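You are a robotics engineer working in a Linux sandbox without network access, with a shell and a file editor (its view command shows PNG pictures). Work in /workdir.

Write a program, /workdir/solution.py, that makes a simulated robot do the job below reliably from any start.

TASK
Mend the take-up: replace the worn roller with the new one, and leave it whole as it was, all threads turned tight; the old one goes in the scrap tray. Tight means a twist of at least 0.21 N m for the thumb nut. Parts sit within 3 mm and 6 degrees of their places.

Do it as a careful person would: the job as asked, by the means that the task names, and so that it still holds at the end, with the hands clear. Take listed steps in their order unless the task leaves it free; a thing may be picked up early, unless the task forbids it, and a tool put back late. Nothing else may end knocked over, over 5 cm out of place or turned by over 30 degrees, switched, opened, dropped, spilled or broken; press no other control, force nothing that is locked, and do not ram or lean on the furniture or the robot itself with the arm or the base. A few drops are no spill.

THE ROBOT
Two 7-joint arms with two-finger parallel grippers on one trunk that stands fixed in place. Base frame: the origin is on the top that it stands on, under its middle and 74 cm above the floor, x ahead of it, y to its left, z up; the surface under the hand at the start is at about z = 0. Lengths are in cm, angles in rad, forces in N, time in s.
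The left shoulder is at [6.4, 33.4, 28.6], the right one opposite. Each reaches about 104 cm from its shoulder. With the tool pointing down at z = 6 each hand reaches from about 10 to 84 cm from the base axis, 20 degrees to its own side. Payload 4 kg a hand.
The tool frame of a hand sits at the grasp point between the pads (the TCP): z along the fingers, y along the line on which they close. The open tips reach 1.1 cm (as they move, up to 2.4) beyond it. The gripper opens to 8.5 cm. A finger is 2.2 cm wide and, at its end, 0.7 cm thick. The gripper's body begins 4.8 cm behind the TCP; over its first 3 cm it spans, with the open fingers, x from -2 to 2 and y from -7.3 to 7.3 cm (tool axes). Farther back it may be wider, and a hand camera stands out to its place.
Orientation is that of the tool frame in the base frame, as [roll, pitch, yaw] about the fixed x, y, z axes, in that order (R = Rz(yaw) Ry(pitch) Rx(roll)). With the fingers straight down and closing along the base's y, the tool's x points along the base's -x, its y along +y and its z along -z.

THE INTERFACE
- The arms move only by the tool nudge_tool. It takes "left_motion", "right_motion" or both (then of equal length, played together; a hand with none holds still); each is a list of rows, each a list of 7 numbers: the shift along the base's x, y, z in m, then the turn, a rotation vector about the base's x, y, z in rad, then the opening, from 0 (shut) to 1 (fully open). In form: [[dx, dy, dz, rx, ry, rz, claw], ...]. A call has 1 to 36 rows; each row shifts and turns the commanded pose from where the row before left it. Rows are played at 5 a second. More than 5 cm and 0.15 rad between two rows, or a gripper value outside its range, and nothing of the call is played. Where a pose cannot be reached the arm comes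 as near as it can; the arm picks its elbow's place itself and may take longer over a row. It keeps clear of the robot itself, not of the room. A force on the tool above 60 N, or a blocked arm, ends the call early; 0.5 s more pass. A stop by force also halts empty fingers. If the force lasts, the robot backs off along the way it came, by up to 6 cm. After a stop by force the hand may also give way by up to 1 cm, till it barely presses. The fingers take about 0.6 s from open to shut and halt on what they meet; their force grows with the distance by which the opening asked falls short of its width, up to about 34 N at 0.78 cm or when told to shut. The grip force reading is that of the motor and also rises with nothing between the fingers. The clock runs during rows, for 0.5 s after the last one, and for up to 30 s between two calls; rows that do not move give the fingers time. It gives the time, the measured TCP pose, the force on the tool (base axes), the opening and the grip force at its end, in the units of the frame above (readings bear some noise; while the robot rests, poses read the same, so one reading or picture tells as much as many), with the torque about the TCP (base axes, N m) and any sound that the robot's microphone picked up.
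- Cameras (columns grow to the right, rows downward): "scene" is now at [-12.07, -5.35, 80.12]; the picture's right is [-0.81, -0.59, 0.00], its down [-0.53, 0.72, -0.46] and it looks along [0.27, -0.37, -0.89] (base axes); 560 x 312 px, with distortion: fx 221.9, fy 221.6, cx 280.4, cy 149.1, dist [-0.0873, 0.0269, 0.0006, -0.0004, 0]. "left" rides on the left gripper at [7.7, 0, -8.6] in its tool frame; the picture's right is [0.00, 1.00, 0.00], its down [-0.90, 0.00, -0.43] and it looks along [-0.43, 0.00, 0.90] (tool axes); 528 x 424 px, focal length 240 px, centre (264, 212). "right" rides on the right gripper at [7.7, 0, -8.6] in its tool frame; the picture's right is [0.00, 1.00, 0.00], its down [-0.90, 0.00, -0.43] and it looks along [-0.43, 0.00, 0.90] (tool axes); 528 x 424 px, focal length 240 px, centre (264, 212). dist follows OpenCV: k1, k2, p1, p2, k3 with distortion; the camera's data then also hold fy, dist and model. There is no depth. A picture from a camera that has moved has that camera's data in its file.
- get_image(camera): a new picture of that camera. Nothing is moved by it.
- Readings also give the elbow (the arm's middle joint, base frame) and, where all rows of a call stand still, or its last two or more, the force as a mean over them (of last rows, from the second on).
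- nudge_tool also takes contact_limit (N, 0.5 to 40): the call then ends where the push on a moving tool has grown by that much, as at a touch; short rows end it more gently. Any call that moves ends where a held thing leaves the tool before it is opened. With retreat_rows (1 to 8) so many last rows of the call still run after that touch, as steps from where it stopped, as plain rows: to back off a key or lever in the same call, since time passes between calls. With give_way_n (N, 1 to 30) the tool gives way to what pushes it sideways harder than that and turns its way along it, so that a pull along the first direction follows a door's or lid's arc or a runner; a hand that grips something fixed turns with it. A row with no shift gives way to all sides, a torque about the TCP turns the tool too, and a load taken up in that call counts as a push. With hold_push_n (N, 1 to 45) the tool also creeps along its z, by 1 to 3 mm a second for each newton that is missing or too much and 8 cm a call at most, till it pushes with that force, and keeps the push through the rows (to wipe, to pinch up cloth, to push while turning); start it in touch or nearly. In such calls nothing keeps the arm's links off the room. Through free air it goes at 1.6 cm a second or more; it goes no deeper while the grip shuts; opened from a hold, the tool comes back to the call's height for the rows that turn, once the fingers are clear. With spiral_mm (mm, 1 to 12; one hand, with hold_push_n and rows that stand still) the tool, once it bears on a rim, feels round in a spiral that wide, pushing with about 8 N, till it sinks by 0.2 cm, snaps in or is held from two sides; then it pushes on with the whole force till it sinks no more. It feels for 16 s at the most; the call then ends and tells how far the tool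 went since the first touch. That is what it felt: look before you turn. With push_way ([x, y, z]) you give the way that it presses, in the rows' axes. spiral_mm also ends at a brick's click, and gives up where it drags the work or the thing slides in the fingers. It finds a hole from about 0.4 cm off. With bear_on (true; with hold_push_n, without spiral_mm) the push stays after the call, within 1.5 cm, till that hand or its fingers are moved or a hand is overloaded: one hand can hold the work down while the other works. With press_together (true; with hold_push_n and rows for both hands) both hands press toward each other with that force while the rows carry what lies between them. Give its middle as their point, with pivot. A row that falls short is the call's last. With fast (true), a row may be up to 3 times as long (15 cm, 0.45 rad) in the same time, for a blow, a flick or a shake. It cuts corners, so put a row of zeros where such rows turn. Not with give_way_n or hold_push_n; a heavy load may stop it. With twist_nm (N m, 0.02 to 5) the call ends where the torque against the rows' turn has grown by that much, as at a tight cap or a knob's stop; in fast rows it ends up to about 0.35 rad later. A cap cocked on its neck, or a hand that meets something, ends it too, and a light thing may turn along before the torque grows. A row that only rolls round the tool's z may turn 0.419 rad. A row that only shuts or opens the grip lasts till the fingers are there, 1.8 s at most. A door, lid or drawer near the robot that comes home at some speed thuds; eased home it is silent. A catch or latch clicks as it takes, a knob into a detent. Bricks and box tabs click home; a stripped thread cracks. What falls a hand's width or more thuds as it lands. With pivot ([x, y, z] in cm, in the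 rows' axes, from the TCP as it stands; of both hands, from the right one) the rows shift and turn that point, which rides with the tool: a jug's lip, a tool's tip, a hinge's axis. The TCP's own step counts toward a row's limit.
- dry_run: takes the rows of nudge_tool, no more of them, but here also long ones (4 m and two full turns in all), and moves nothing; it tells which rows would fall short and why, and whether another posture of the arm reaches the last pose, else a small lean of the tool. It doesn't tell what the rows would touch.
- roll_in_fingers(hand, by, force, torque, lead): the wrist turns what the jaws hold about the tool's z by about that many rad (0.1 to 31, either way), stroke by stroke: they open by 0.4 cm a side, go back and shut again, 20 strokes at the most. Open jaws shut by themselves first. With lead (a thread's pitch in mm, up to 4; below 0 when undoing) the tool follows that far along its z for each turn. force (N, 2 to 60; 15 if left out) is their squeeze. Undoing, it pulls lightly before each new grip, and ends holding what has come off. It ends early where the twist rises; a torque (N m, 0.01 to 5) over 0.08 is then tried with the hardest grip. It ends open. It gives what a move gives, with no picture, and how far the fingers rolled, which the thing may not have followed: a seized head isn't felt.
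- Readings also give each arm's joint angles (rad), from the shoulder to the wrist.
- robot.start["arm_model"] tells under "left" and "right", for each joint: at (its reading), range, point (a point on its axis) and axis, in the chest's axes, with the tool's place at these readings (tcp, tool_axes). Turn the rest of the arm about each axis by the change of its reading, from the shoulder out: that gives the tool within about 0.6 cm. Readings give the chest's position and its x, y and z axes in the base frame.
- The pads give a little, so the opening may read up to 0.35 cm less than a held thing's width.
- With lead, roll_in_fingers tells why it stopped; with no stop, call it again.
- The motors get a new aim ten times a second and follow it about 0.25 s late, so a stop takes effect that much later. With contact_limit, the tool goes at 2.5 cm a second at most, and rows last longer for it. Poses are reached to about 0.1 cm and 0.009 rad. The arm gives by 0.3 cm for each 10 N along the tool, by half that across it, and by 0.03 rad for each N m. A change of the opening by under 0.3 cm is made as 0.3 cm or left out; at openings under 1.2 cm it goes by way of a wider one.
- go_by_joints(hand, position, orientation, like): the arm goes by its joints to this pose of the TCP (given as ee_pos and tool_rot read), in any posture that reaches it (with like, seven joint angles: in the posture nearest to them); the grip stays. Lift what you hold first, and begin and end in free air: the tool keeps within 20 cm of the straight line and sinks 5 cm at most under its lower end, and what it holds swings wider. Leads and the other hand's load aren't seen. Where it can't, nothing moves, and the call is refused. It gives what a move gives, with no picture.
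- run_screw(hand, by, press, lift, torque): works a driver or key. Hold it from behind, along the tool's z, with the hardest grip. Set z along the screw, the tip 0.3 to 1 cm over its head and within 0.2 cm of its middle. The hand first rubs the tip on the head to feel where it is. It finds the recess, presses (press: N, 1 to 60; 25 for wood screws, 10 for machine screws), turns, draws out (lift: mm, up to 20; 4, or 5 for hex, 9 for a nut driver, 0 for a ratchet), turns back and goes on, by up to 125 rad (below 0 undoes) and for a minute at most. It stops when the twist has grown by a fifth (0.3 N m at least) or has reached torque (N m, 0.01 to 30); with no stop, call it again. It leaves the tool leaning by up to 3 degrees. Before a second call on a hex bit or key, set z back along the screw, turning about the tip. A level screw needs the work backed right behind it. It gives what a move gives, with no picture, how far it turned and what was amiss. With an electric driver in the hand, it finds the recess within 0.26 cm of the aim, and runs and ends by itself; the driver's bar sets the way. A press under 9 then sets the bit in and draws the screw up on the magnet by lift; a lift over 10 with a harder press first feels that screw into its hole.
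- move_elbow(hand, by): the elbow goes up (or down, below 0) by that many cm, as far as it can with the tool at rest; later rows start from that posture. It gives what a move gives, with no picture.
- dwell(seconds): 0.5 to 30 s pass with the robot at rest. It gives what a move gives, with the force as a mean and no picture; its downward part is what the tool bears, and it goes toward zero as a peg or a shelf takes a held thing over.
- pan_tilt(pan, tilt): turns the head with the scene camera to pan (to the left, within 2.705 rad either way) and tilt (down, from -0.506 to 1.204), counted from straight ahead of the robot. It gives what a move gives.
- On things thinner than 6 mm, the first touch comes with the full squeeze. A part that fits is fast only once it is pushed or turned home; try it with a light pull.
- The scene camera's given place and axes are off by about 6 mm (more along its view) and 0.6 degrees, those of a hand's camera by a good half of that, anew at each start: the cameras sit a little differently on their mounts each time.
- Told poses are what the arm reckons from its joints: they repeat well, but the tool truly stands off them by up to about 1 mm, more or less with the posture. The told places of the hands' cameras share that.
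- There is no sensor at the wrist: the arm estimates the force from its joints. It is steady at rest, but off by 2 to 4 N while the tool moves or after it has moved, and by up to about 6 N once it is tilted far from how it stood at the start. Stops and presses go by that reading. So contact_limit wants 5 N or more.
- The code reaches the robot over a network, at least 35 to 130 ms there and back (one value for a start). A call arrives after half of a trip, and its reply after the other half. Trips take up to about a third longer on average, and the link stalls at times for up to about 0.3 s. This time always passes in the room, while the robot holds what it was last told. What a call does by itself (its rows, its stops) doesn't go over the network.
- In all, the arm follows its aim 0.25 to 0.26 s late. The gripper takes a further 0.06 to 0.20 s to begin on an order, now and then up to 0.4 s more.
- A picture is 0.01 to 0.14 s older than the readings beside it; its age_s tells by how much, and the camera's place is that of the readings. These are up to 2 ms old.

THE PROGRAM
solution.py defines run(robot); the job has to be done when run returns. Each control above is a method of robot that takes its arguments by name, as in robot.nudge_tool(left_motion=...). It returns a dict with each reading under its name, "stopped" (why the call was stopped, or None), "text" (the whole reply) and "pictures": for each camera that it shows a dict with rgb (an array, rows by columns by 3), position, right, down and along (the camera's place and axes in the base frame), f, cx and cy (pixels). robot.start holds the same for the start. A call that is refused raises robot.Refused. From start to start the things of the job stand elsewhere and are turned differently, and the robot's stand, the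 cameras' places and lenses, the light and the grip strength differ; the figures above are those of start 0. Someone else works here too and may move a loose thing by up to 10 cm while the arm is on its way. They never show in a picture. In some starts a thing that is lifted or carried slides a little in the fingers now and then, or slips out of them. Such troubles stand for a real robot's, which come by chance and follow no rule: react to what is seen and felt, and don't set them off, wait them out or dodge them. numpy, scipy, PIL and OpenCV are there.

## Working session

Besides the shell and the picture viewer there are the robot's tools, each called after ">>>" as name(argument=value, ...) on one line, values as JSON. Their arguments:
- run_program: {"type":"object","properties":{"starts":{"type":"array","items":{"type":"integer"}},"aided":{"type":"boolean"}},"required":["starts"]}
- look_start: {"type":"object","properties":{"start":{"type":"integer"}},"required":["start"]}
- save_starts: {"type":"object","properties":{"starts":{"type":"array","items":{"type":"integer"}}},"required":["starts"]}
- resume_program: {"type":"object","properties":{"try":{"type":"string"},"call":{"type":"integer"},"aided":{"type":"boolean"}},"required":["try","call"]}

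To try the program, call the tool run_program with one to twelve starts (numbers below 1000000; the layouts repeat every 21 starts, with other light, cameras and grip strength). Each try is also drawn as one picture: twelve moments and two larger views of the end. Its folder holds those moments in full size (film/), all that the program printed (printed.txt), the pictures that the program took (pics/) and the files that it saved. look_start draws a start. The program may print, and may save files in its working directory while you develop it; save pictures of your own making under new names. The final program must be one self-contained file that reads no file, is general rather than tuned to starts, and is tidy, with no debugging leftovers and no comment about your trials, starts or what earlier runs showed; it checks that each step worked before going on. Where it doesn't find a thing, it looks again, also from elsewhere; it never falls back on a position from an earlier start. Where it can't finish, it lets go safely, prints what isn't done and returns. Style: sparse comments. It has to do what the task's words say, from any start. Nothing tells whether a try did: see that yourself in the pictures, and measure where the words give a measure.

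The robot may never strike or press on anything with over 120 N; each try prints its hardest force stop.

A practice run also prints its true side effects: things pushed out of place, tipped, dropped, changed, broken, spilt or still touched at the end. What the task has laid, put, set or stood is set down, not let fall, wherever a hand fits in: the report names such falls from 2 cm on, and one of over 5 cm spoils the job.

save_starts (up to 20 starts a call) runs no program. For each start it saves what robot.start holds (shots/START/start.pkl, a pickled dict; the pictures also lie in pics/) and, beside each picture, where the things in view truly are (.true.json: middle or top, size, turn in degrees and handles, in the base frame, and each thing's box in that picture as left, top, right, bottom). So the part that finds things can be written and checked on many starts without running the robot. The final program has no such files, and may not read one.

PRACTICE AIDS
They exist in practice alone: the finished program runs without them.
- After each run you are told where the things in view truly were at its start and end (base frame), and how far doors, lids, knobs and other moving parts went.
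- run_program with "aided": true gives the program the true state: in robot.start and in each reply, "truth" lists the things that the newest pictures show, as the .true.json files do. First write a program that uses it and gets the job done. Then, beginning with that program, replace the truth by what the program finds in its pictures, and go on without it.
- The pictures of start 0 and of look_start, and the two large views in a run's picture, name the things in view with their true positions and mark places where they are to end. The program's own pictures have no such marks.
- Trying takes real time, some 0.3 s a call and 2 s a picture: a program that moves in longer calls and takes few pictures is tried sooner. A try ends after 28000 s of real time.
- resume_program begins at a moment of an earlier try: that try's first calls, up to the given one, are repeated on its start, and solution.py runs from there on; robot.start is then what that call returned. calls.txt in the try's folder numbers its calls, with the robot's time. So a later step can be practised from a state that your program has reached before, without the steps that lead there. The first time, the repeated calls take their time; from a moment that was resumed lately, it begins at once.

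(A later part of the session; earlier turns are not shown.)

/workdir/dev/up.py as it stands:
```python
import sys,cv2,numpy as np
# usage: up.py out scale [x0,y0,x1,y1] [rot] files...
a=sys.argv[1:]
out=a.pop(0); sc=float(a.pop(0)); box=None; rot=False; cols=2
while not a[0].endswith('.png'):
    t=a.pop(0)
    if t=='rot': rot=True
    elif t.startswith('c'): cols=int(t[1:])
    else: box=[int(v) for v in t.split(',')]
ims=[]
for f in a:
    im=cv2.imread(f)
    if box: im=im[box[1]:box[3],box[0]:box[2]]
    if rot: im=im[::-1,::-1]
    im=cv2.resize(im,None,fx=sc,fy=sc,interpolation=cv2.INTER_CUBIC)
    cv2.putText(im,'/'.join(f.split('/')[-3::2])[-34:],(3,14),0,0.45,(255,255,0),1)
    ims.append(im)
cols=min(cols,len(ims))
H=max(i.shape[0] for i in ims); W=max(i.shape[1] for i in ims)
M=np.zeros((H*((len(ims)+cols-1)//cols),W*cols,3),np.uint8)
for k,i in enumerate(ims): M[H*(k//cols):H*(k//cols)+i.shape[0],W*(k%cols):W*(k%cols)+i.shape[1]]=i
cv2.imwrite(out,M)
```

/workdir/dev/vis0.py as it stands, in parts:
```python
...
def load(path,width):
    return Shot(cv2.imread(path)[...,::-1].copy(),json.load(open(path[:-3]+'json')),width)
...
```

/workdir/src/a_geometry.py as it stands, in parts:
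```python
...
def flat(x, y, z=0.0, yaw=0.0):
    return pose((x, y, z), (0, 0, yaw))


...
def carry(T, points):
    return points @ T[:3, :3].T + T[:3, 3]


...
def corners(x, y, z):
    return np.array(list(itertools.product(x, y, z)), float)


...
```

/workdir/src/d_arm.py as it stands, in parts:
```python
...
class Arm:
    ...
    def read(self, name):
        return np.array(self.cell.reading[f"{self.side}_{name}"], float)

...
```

>>> run_program(starts=[12,8])

```text
start 12: the program ran to its end; ended at 7 s after 8 calls; force stops 0; side effects: none; picture: runs/015_start12/film.png
truly, at the start (base frame, cm): take-up frame middle [14.1, -17.8, 6.5], turned -32.0 degrees; new roller middle [21.0, -48.5, 2.1], turned -62.0 degrees; steel roller middle [14.1, -17.8, 7.9], turned -32.0 degrees; bridge bar middle [14.1, -17.8, 10.7], turned -32.0 degrees; thumb nut middle [7.7, -13.9, 12.4], turned -32.0 degrees; thumb nut middle [20.5, -21.8, 12.4], turned -32.0 degrees; worn roller middle [14.1, -17.8, 3.7], turned -32.0 degrees; scrap tray top [47.2, -39.0, 0.4], turned -45.0 degrees; take-up leaflet middle [45.4, -8.4, 13.3], turned -52.0 degrees; scrap tray middle [47.2, -39.0, 1.4], turned -45.0 degrees
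truly, at the end (base frame, cm): take-up frame middle [14.1, -17.8, 6.5], turned -32.0 degrees; new roller middle [21.0, -48.5, 2.1], turned -62.0 degrees; bridge bar middle [14.1, -17.8, 10.7], turned -32.0 degrees; thumb nut middle [20.5, -21.8, 12.4], turned -32.0 degrees; worn roller middle [14.1, -17.8, 3.7], turned -32.0 degrees; scrap tray top [47.2, -39.0, 0.4], turned -45.0 degrees; take-up leaflet middle [45.4, -8.4, 13.3], turned -52.0 degrees; scrap tray middle [47.2, -39.0, 1.4], turned -45.0 degrees

start 8: the program ran to its end; ended at 7 s after 8 calls; force stops 0; side effects: none; picture: runs/015_start8/film.png
truly, at the start (base frame, cm): take-up frame middle [14.5, 6.1, 6.5], turned -72.0 degrees; new roller middle [4.9, -13.9, 2.1], turned -109.0 degrees; steel roller middle [14.5, 6.1, 7.9], turned -72.0 degrees; bridge bar middle [14.5, 6.1, 10.7], turned -72.0 degrees; thumb nut middle [12.2, 13.3, 12.4], turned -72.0 degrees; thumb nut middle [16.8, -1.0, 12.4], turned -72.0 degrees; worn roller middle [14.5, 6.1, 3.7], turned -72.0 degrees; scrap tray top [25.8, -31.0, 0.4], turned -90.0 degrees; take-up leaflet middle [52.1, -0.7, 13.3], turned -89.0 degrees; scrap tray middle [25.8, -31.0, 1.4], turned -90.0 degrees
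truly, at the end (base frame, cm): take-up frame middle [14.5, 6.1, 6.5], turned -72.0 degrees; steel roller middle [14.5, 6.1, 7.9], turned -72.0 degrees; bridge bar middle [14.5, 6.1, 10.7], turned -72.0 degrees; worn roller middle [14.5, 6.1, 3.7], turned -72.0 degrees; scrap tray top [25.8, -31.0, 0.4], turned -90.0 degrees; take-up leaflet middle [52.1, -0.7, 13.3], turned -89.0 degrees; scrap tray middle [25.8, -31.0, 1.4], turned -90.0 degrees
```

```bash
cd /workdir && ls runs/015_start12/pics; python3 dev/up.py /tmp/a.png 1.3 c2 runs/015_start12/pics/00[2468]_scene.png runs/015_start8/pics/00[24]_scene.png
```

```text
000_left.json
000_left.png
000_right.json
000_right.png
000_scene.json
000_scene.png
002_scene.json
002_scene.png
004_scene.json
004_scene.png
006_scene.json
006_scene.png
008_scene.json
008_scene.png
```

View /tmp/a.png

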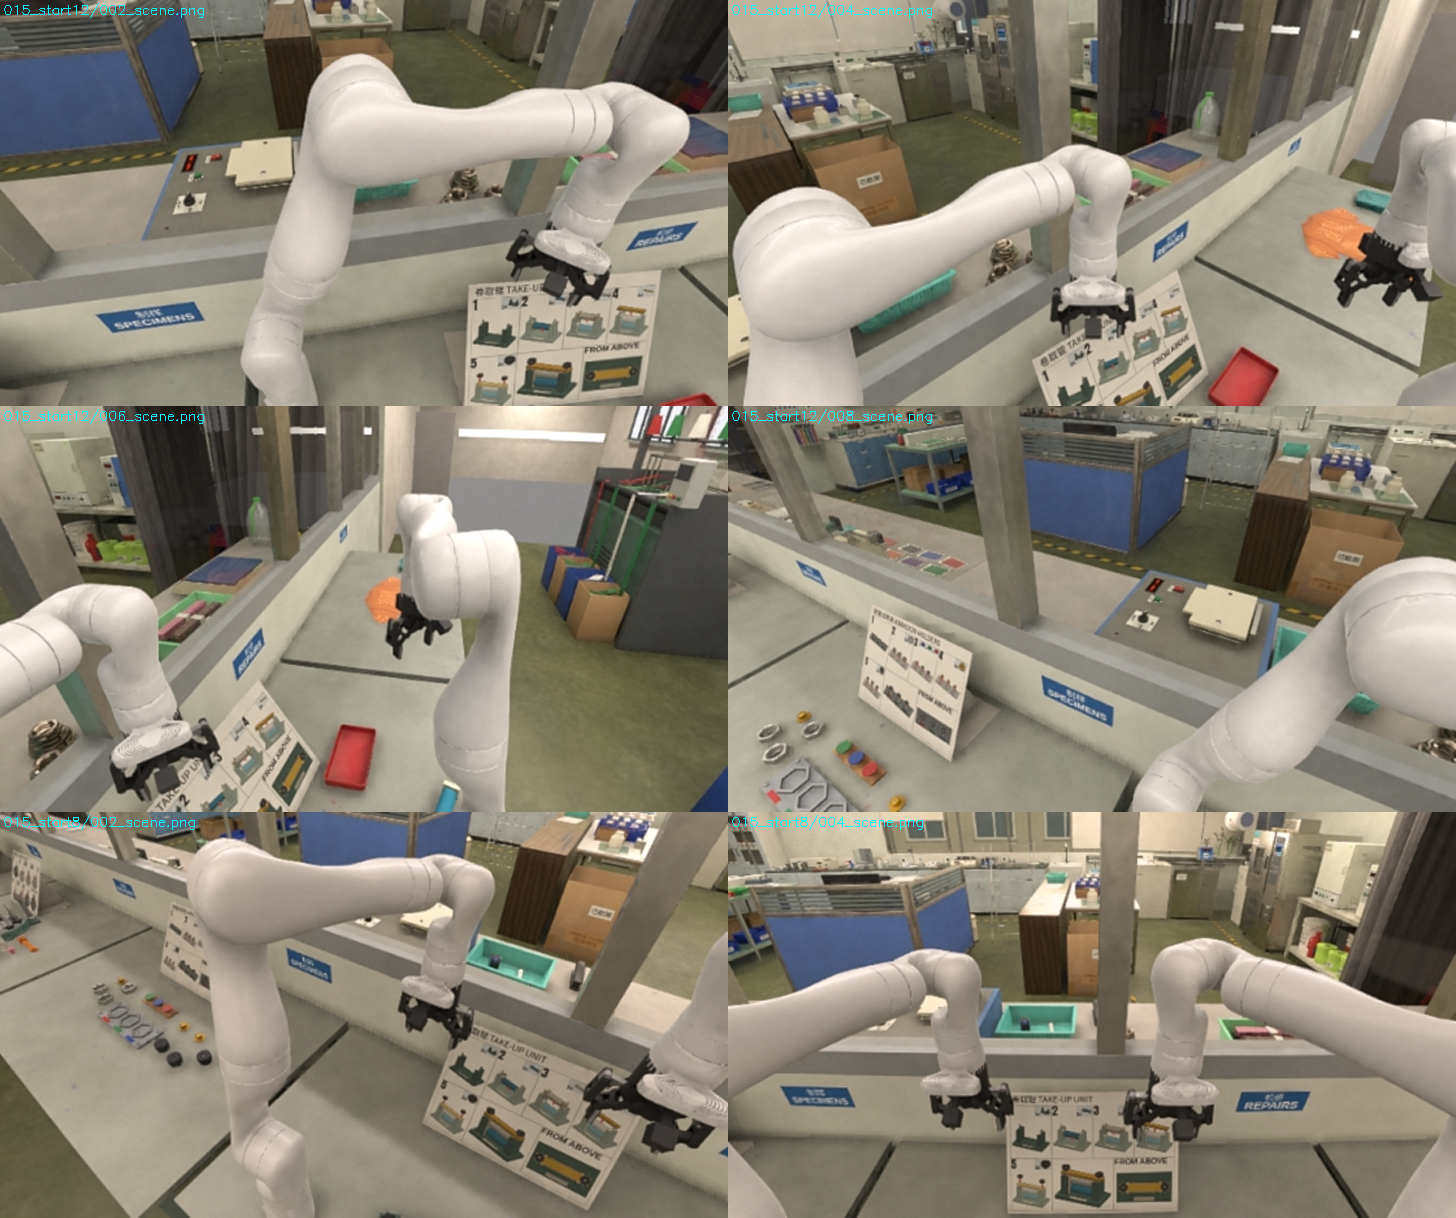

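```bash
cd /workdir && cat > /tmp/w.py <<'E'
import json,cv2,numpy as np,sys,pickle
def ray(d,u,v):
    K=np.array([[d['f'],0,d['cx']],[0,d.get('fy',d['f']),d['cy']],[0,0,1]])
    p=cv2.undistortPoints(np.array([[[u,v]]],float),K,np.array(d.get('dist',[0]*5),float))[0,0]
    return np.array(d['position']),p[0]*np.array(d['right'])+p[1]*np.array(d['down'])+np.array(d['along'])
def at(f,u,v,z=0):
    o,r=ray(json.load(open(f)),u,v); return o+r*(z-o[2])/r[2]
f='runs/015_start12/pics/002_scene.json'
for u,v in[(100,370),(400,318),(700,262)]:
    p=at(f,u/1.3,v/1.3); print(p.round(1),(p[0]+p[1])*.7071)
f='runs/015_start8/pics/004_scene.json'
for u,v in[(800-728,1140-812),(950-728,1143-812),(1250-728,1143-812)]:
    p=at(f,u/1.3,v/1.3); print(p.round(1))
for st in range(21):
    d=pickle.load(open(f'shots/{st}/start.pkl','rb'))
    L=[o for o in json.load(open(f'shots/{st}/pics/000_scene.true.json'))['things'] if o['name']=='take-up leaflet'][0]
    c=np.array(L['centre'][:2]); a=np.radians(L['yaw']); u=np.array([np.cos(a),np.sin(a)]); v=np.array([-u[1],u[0]])
    n=np.array([1,0]) if L['yaw']<-70 else np.array([.7071,.7071])
    print(st,np.round(d['left_ee_pos'],0),np.round(d['left_tool_rot'][2],2),np.round(d['right_ee_pos'],0),np.round(d['right_tool_rot'][2],2),'leaf',c,L['yaw'],'back',round(max((c+v*9.65+s*21*u)@n for s in(-1,1)),1),'hand',round(np.array(d['left_ee_pos'][:2])@n,1), d.get('head pan, tilt'))
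E
python3 /tmp/w.py
```

```text
[-17.5  76.1   0. ] 41.45324077483114
[36.2 24.5  0. ] 42.91092195803495
[105.5 -46.2   0. ] 41.93751473851162
[62.9 90.2  0. ]
[63.5 42.8  0. ]
[ 63.4 -47.1   0. ]
0 [46. -1. 38.] -3.14 [ 41. -47.  37.] 3.14 leaf [46.7 -7.3] -41.0 back 39.0 hand 31.6 [-0.937, 1.093]
1 [54. -5. 32.] 3.14 [ 41. -47.  40.] 3.14 leaf [36.6 -3.3] -47.0 back 33.9 hand 34.4 [-0.552, 1.126]
2 [46. -1. 40.] -3.14 [ 43. -45.  40.] 3.14 leaf [ 49.6 -18.9] -84.0 back 61.4 hand 46.0 [-0.534, 1.201]
3 [54. -9. 29.] -3.14 [ 41. -54.  34.] -3.14 leaf [48.5 -5.9] -50.0 back 41.6 hand 31.9 [-0.344, 1.201]
4 [54. -7. 29.] 3.14 [ 42. -65.  35.] 3.14 leaf [ 51.6 -16.9] -43.0 back 34.9 hand 32.9 [-1.026, 1.201]
5 [46. -5. 37.] -3.14 [ 43. -51.  37.] -3.14 leaf [48.  -5.5] -39.0 back 41.8 hand 28.5 [-0.553, 0.988]
6 [46. -3. 40.] 3.14 [ 40. -60.  36.] -3.14 leaf [ 51.6 -18.4] -48.0 back 34.2 hand 30.3 [-0.979, 1.117]
7 [46. -2. 42.] 3.14 [ 48. -52.  33.] 3.14 leaf [44.4 -4.1] -38.0 back 40.6 hand 31.3 [-0.658, 1.101]
8 [40. 22. 34.] 3.14 [ 35. -13.  37.] -3.14 leaf [52.1 -0.7] -89.0 back 62.1 hand 40.5 [-0.576, 1.131]
9 [46. -3. 42.] -3.14 [ 41. -46.  34.] 3.14 leaf [43.3 -7.5] -38.0 back 37.5 hand 30.5 [-0.426, 1.11]
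10 [46. -1. 36.] -3.14 [ 43. -48.  36.] -3.14 leaf [ 51.6 -14.7] -40.0 back 37.5 hand 31.9 [-0.518, 1.094]
11 [54. -8. 29.] -3.14 [ 34. -53.  41.] -3.14 leaf [45.1 -4.8] -48.0 back 39.2 hand 32.2 [-0.463, 1.052]
12 [38. -0. 34.] -3.14 [ 40. -52.  38.] -3.14 leaf [45.4 -8.4] -52.0 back 38.3 hand 26.4 [-0.443, 1.107]
13 [54. -6. 29.] -3.14 [ 43. -62.  31.] 3.14 leaf [41.  -5.4] -40.0 back 36.6 hand 33.7 [-0.929, 1.04]
14 [46. -2. 39.] -3.14 [ 32. -48.  38.] 3.14 leaf [31.9 -6.3] -45.0 back 27.8 hand 30.8 [-0.323, 1.105]
15 [54. -2. 32.] -3.14 [ 36. -49.  39.] -3.14 leaf [ 51.1 -14.2] -50.0 back 37.5 hand 37.3 [-0.895, 1.201]
16 [54. -2. 29.] 3.14 [ 40. -44.  41.] -3.14 leaf [34.7 -2.6] -44.0 back 32.7 hand 37.2 [-0.836, 1.093]
17 [46. -3. 37.] 3.14 [ 33. -50.  38.] -3.14 leaf [47.4 -5.1] -48.0 back 40.6 hand 30.1 [-0.7, 1.105]
18 [46. -0. 39.] 3.14 [ 37. -45.  37.] 3.14 leaf [ 51.  -12.1] -50.0 back 38.9 hand 32.2 [-0.436, 1.14]
19 [37. 48. 34.] 3.14 [37.  3. 32.] 3.14 leaf [49.3 -1. ] -87.0 back 60.0 hand 36.6 [-0.023, 1.232]
20 [54. -2. 33.] 3.14 [ 39. -49.  34.] -3.14 leaf [48.9 -7.2] -46.0 back 39.5 hand 37.3 [-0.923, 1.101]
```

```bash
cd /workdir && ls runs/012_start0/pics | grep png | tr '\n' ' '; ls runs/011_start0/pics | grep png | tr '\n' ' '; python3 dev/up.py /tmp/a.png 0.9 c3 $(ls runs/012_start0/pics/*left.png | tail -6) runs/014_start{1,5,9}/pics/028_left.png
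```

```text
133_left.png 139_left.png 141_left.png 143_left.png 150_left.png 153_left.png 156_left.png 161_left.png 165_left.png 170_right.png 173_right.png 174_scene.png 063_left.png 070_left.png 073_left.png 098_left.png 104_left.png 107_left.png 110_left.png 112_left.png 115_left.png 117_left.png 124_left.png 127_left.png 129_left.png 131_left.png [ WARN:0@0.056] global loadsave.cpp:275 findDecoder imread_('runs/014_start1/pics/028_left.png'): can't open/read file: check file path/integrity
Traceback (most recent call last):
  File "/workdir/dev/up.py", line 15, in <module>
    im=cv2.resize(im,None,fx=sc,fy=sc,interpolation=cv2.INTER_CUBIC)
cv2.error: OpenCV(4.12.0) /io/opencv/modules/imgproc/src/resize.cpp:4208: error: (-215:Assertion failed) !ssize.empty() in function 'resize'
```

View /tmp/a.png

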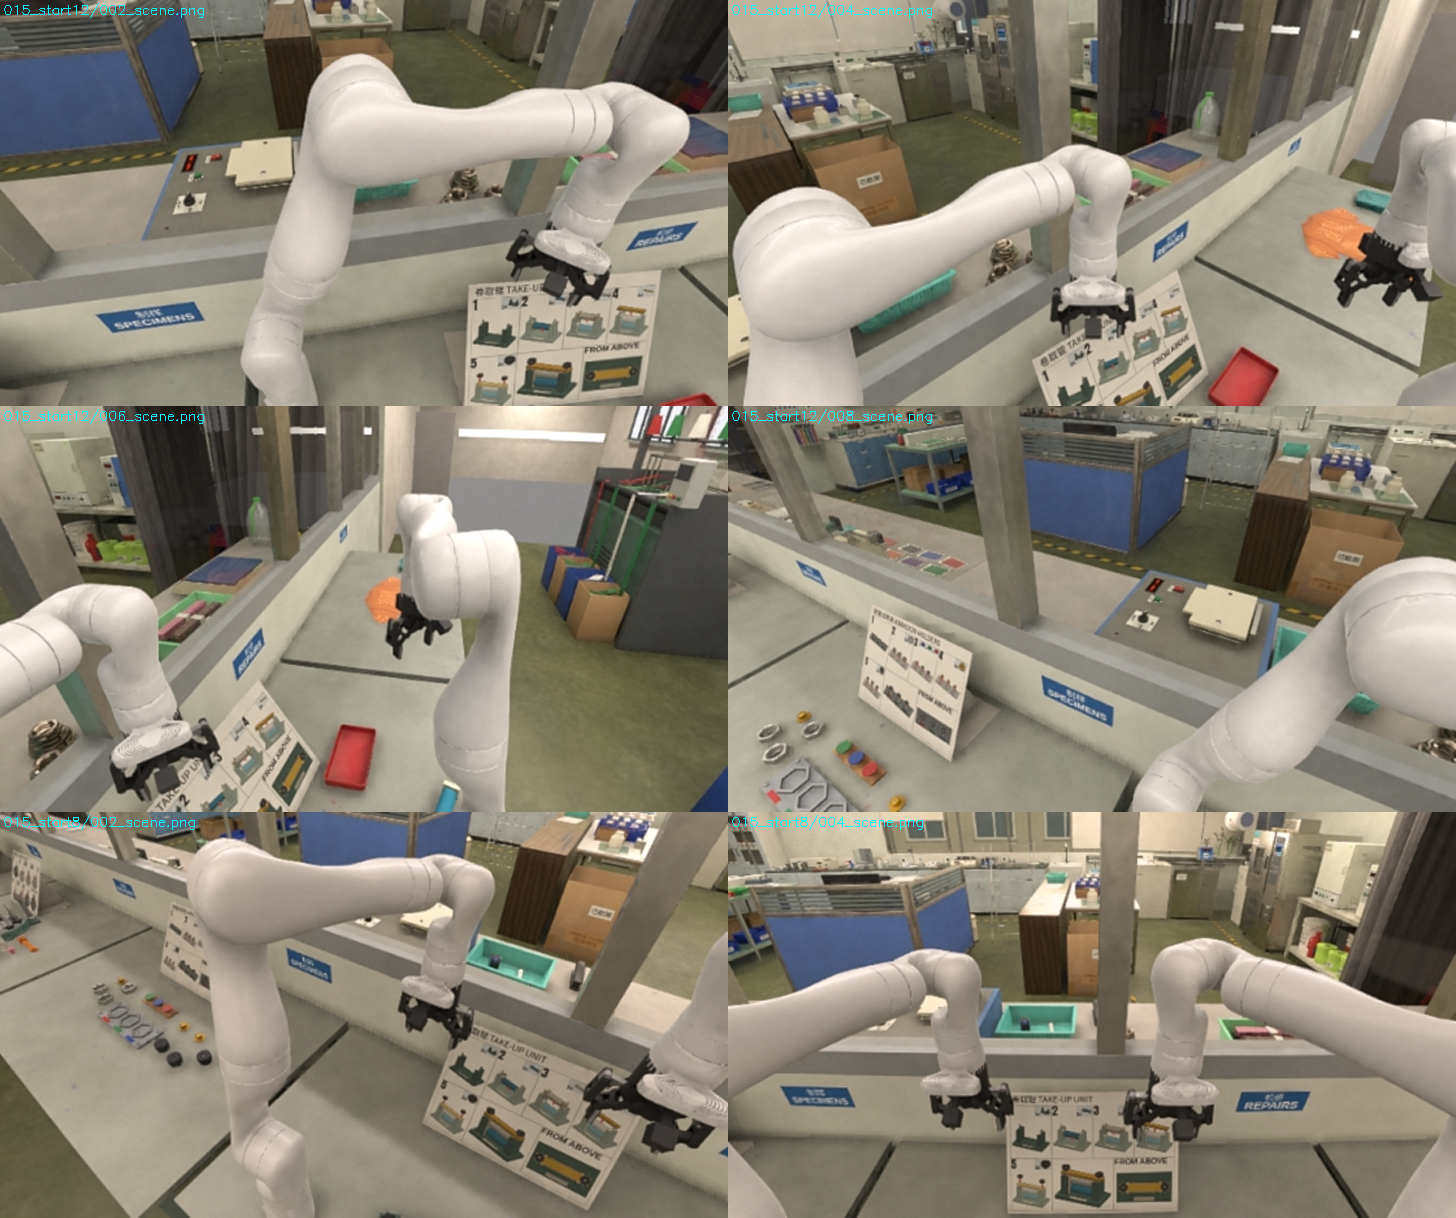

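```bash
cd /workdir && python3 dev/up.py /tmp/b.png 0.9 c3 runs/012_start0/pics/{133,143,153,161}_left.png runs/011_start0/pics/{070,131}_left.png $(for s in 1 5 9; do ls runs/014_start$s/pics/0[1-9]*left.png | head -1; done)
```

```text
(no output)
```

View /tmp/b.png

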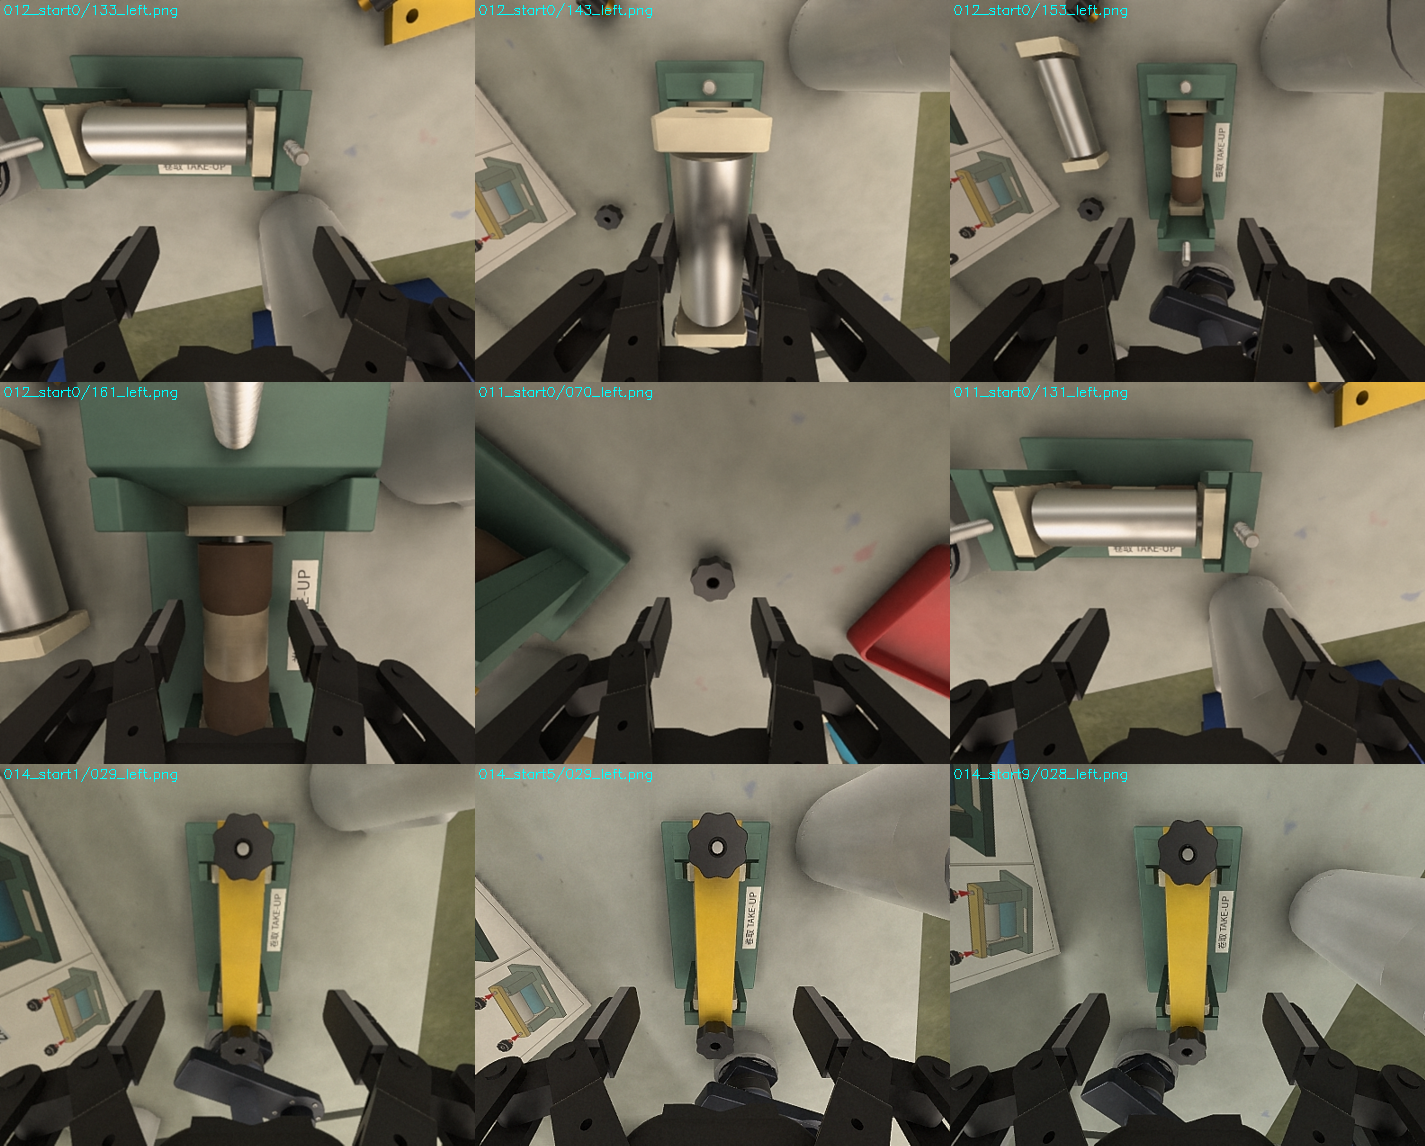

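```bash
cd /workdir && cat > dev/offline.py <<'E'
import json,pickle,glob,os,sys,time
for f in('a_geometry','b_models','c_vision'):
    if os.path.exists(f'/workdir/src/{f}.py'): exec(compile(open(f'/workdir/src/{f}.py').read(),f,'exec'))
MOUNT=np.eye(4); MOUNT[:3,:3]=Rotation.from_matrix(np.array([[0,1,0],[-0.9026,0,-0.4305],[-0.4305,0,0.9026]]).T).as_matrix(); MOUNT[:3,3]=[7.7,0,-8.6]
def picture(path):
    d=json.load(open(path[:-3]+'json')); d['rgb']=cv2.imread(path)[...,::-1].copy(); return d
def campose(d):
    T=np.eye(4); T[:3,:3]=Rotation.from_matrix(np.array([d['right'],d['down'],d['along']]).T).as_matrix(); T[:3,3]=d['position']; return T
def truth(st):
    out={}
    for c in('scene','left','right'):
        for o in json.load(open(f'/workdir/shots/{st}/pics/000_{c}.true.json'))['things']:
            if 'centre' in o: out[o['name']]=flat(*o['centre'][:2],o['centre'][2] if o['name'] in('new roller','bridge bar') else 0,np.radians(o['yaw']))
    return out
E
cat > /tmp/c.py <<'E'
exec(open('/workdir/dev/offline.py').read())
def feats(rgb):
    s=cv2.GaussianBlur(rgb.astype(np.float32),(0,0),0.8)+4; L=s.mean(2)
    plain=s[(np.ptp(s,axis=2)<0.25*L)&(L>np.percentile(L,40))]
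    W=np.median(plain,0); r,g,b=(s/W).transpose(2,0,1); L=(r+g+b)/3
    return np.dstack([L,(r-g)/L,(g-b)/L]),W
def proj(p,P):
    c=carry(inv(campose(p)),np.array(P,float)); K=np.array([[p['f'],0,p['cx']-.5],[0,p.get('fy',p['f']),p['cy']-.5],[0,0,1]])
    return cv2.projectPoints(c,np.zeros(3),np.zeros(3),K,np.array(p.get('dist',[0]*5),float))[0][:,0]
acc={}; Ws=[]
def add(n,p,F,P):
    uv=proj(p,P).round().astype(int); H,W=F.shape[:2]; ok=(uv>=0).all(1)&(uv<[W,H]).all(1)
    if ok.sum()>len(P)/2: acc.setdefault(n,[]).append(np.median(F[uv[ok,1],uv[ok,0]],0))
for st in range(21):
    t=truth(st); Fr=t['take-up frame']
    for path in glob.glob(f'shots/{st}/pics/000_*.png')+glob.glob(f'runs/014_start{st}/pics/0*[1-9]_*.png'):
        p=picture(path); F,W=feats(p['rgb']); Ws.append(W); near=p['position'][2]<30; sc='scene' in path
        tag='S' if sc else 'N' if near else 'H'
        if sc or (near and 'left' in path):
            add('yellow'+tag,p,F,carry(Fr,corners(np.linspace(-4,4,5),(0,),(11.3,))))
            add('green'+tag,p,F,carry(Fr,corners((-8,-6,6,8),(-4.4,4.4),(1.57,))))
            add('dark'+tag,p,F,carry(Fr,corners((-8.4,-6.6,6.6,8.4),(-.5,.5),(13.5,))))
        if sc or 'right' in path and not near: add('red'+tag,p,F,carry(t['scrap tray'],corners((-5,0,5),(-2,0,2),(.4,))))
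        if 'right' in path and '003' in path:
            add('blue'+tag,p,F,carry(t['new roller'],corners((-3,0,3),(0,),(1.9,))))
            add('cream'+tag,p,F,carry(t['new roller'],corners((5.9,),(-1,0,1),(2.1,))))
for n,v in sorted(acc.items()):
    v=np.array(v); print(n,len(v),np.percentile(v,[5,25,50,75,95],axis=0).T.round(2).tolist())
Ws=np.array(Ws); print(np.percentile(np.c_[Ws[:,1],Ws[:,0]/Ws[:,1],Ws[:,2]/Ws[:,1]],[0,10,50,90,100],axis=0).round(2))
F,W=feats(picture('runs/012_start0/pics/153_left.png')['rgb'])
for n,(u,v) in dict(brown=(263,145),tan=(263,180),cream=(100,50),creamside=(150,180),steel=(125,110),steel2=(112,110),floor=(500,200),table=(400,180),shadow=(190,100),col=(450,40),mast=(260,340),nut=(155,228)).items(): print(n,F[v,u].round(2))
E
python3 /tmp/c.py
```

```text
Traceback (most recent call last):
  File "/tmp/c.py", line 23, in <module>
    if sc or 'right' in path and not near: add('red'+tag,p,F,carry(t['scrap tray'],corners((-5,0,5),(-2,0,2),(.4,))))
                                                                   ~^^^^^^^^^^^^^^
KeyError: 'scrap tray'
```

```bash
cd /workdir && python3 - <<'E'
import json
for st in range(21):
    names=set()
    for c in('scene','left','right'):
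        for o in json.load(open(f'/workdir/shots/{st}/pics/000_{c}.true.json'))['things']:
            if 'centre' in o: names.add(o['name'])
    m={'take-up frame','take-up leaflet','new roller','scrap tray'}-names
    if m: print(st,m)
E
sed -i "s/    return out/    out.setdefault('scrap tray',flat(25.8,-31,0,-np.pi\/2) if st in(8,19) else flat(47.2,-39,0,-np.pi\/4))\n    return out/" dev/offline.py; python3 /tmp/c.py
```

```text
19 {'scrap tray'}
blueN 6 [[0.73, 0.76, 0.78, 0.81, 0.82], [-0.59, -0.59, -0.58, -0.58, -0.57], [-0.3, -0.29, -0.28, -0.28, -0.27]]
creamN 6 [[1.21, 1.25, 1.32, 1.42, 1.46], [-0.04, 0.0, 0.04, 0.04, 0.05], [-0.06, 0.06, 0.07, 0.07, 0.08]]
darkN 11 [[0.37, 0.41, 0.42, 0.47, 0.59], [0.02, 0.02, 0.03, 0.03, 0.04], [-0.06, -0.05, -0.05, -0.04, -0.02]]
darkS 33 [[0.36, 0.38, 0.43, 0.63, 0.74], [0.01, 0.02, 0.03, 0.04, 0.08], [-0.02, -0.01, -0.0, 0.03, 0.13]]
greenN 11 [[0.61, 0.63, 0.65, 0.66, 0.69], [-0.2, -0.2, -0.19, -0.19, -0.17], [0.03, 0.04, 0.05, 0.06, 0.09]]
greenS 33 [[0.54, 0.57, 0.58, 0.59, 0.63], [-0.21, -0.2, -0.19, -0.17, -0.09], [0.04, 0.05, 0.05, 0.06, 0.07]]
redH 21 [[0.61, 0.65, 0.68, 0.68, 0.8], [0.87, 0.98, 1.08, 1.1, 1.21], [-0.04, -0.03, -0.03, -0.03, -0.02]]
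redS 33 [[0.67, 0.68, 0.7, 0.72, 0.74], [0.98, 0.99, 1.04, 1.05, 1.08], [-0.04, -0.03, -0.03, -0.02, -0.02]]
yellowN 11 [[0.96, 0.97, 1.0, 1.03, 1.08], [0.16, 0.21, 0.23, 0.25, 0.26], [0.56, 0.61, 0.68, 0.72, 0.75]]
yellowS 33 [[0.91, 0.93, 0.95, 0.98, 1.01], [0.14, 0.22, 0.25, 0.25, 0.26], [0.66, 0.7, 0.72, 0.73, 0.76]]
[[114.41   0.99   0.84]
 [148.57   1.01   0.86]
 [169.83   1.04   0.89]
 [200.34   1.08   0.91]
 [221.74   1.13   0.95]]
brown [0.52 0.23 0.14]
tan [1.3  0.08 0.08]
cream [1.55 0.04 0.06]
creamside [1.53 0.03 0.06]
steel [ 1.44  0.02 -0.04]
steel2 [ 0.97  0.   -0.01]
floor [0.82 0.01 0.16]
table [ 1.3   0.   -0.02]
shadow [0.97 0.   0.  ]
col [ 0.87  0.   -0.01]
mast [ 0.3  -0.04 -0.2 ]
nut [ 0.48  0.01 -0.09]
```

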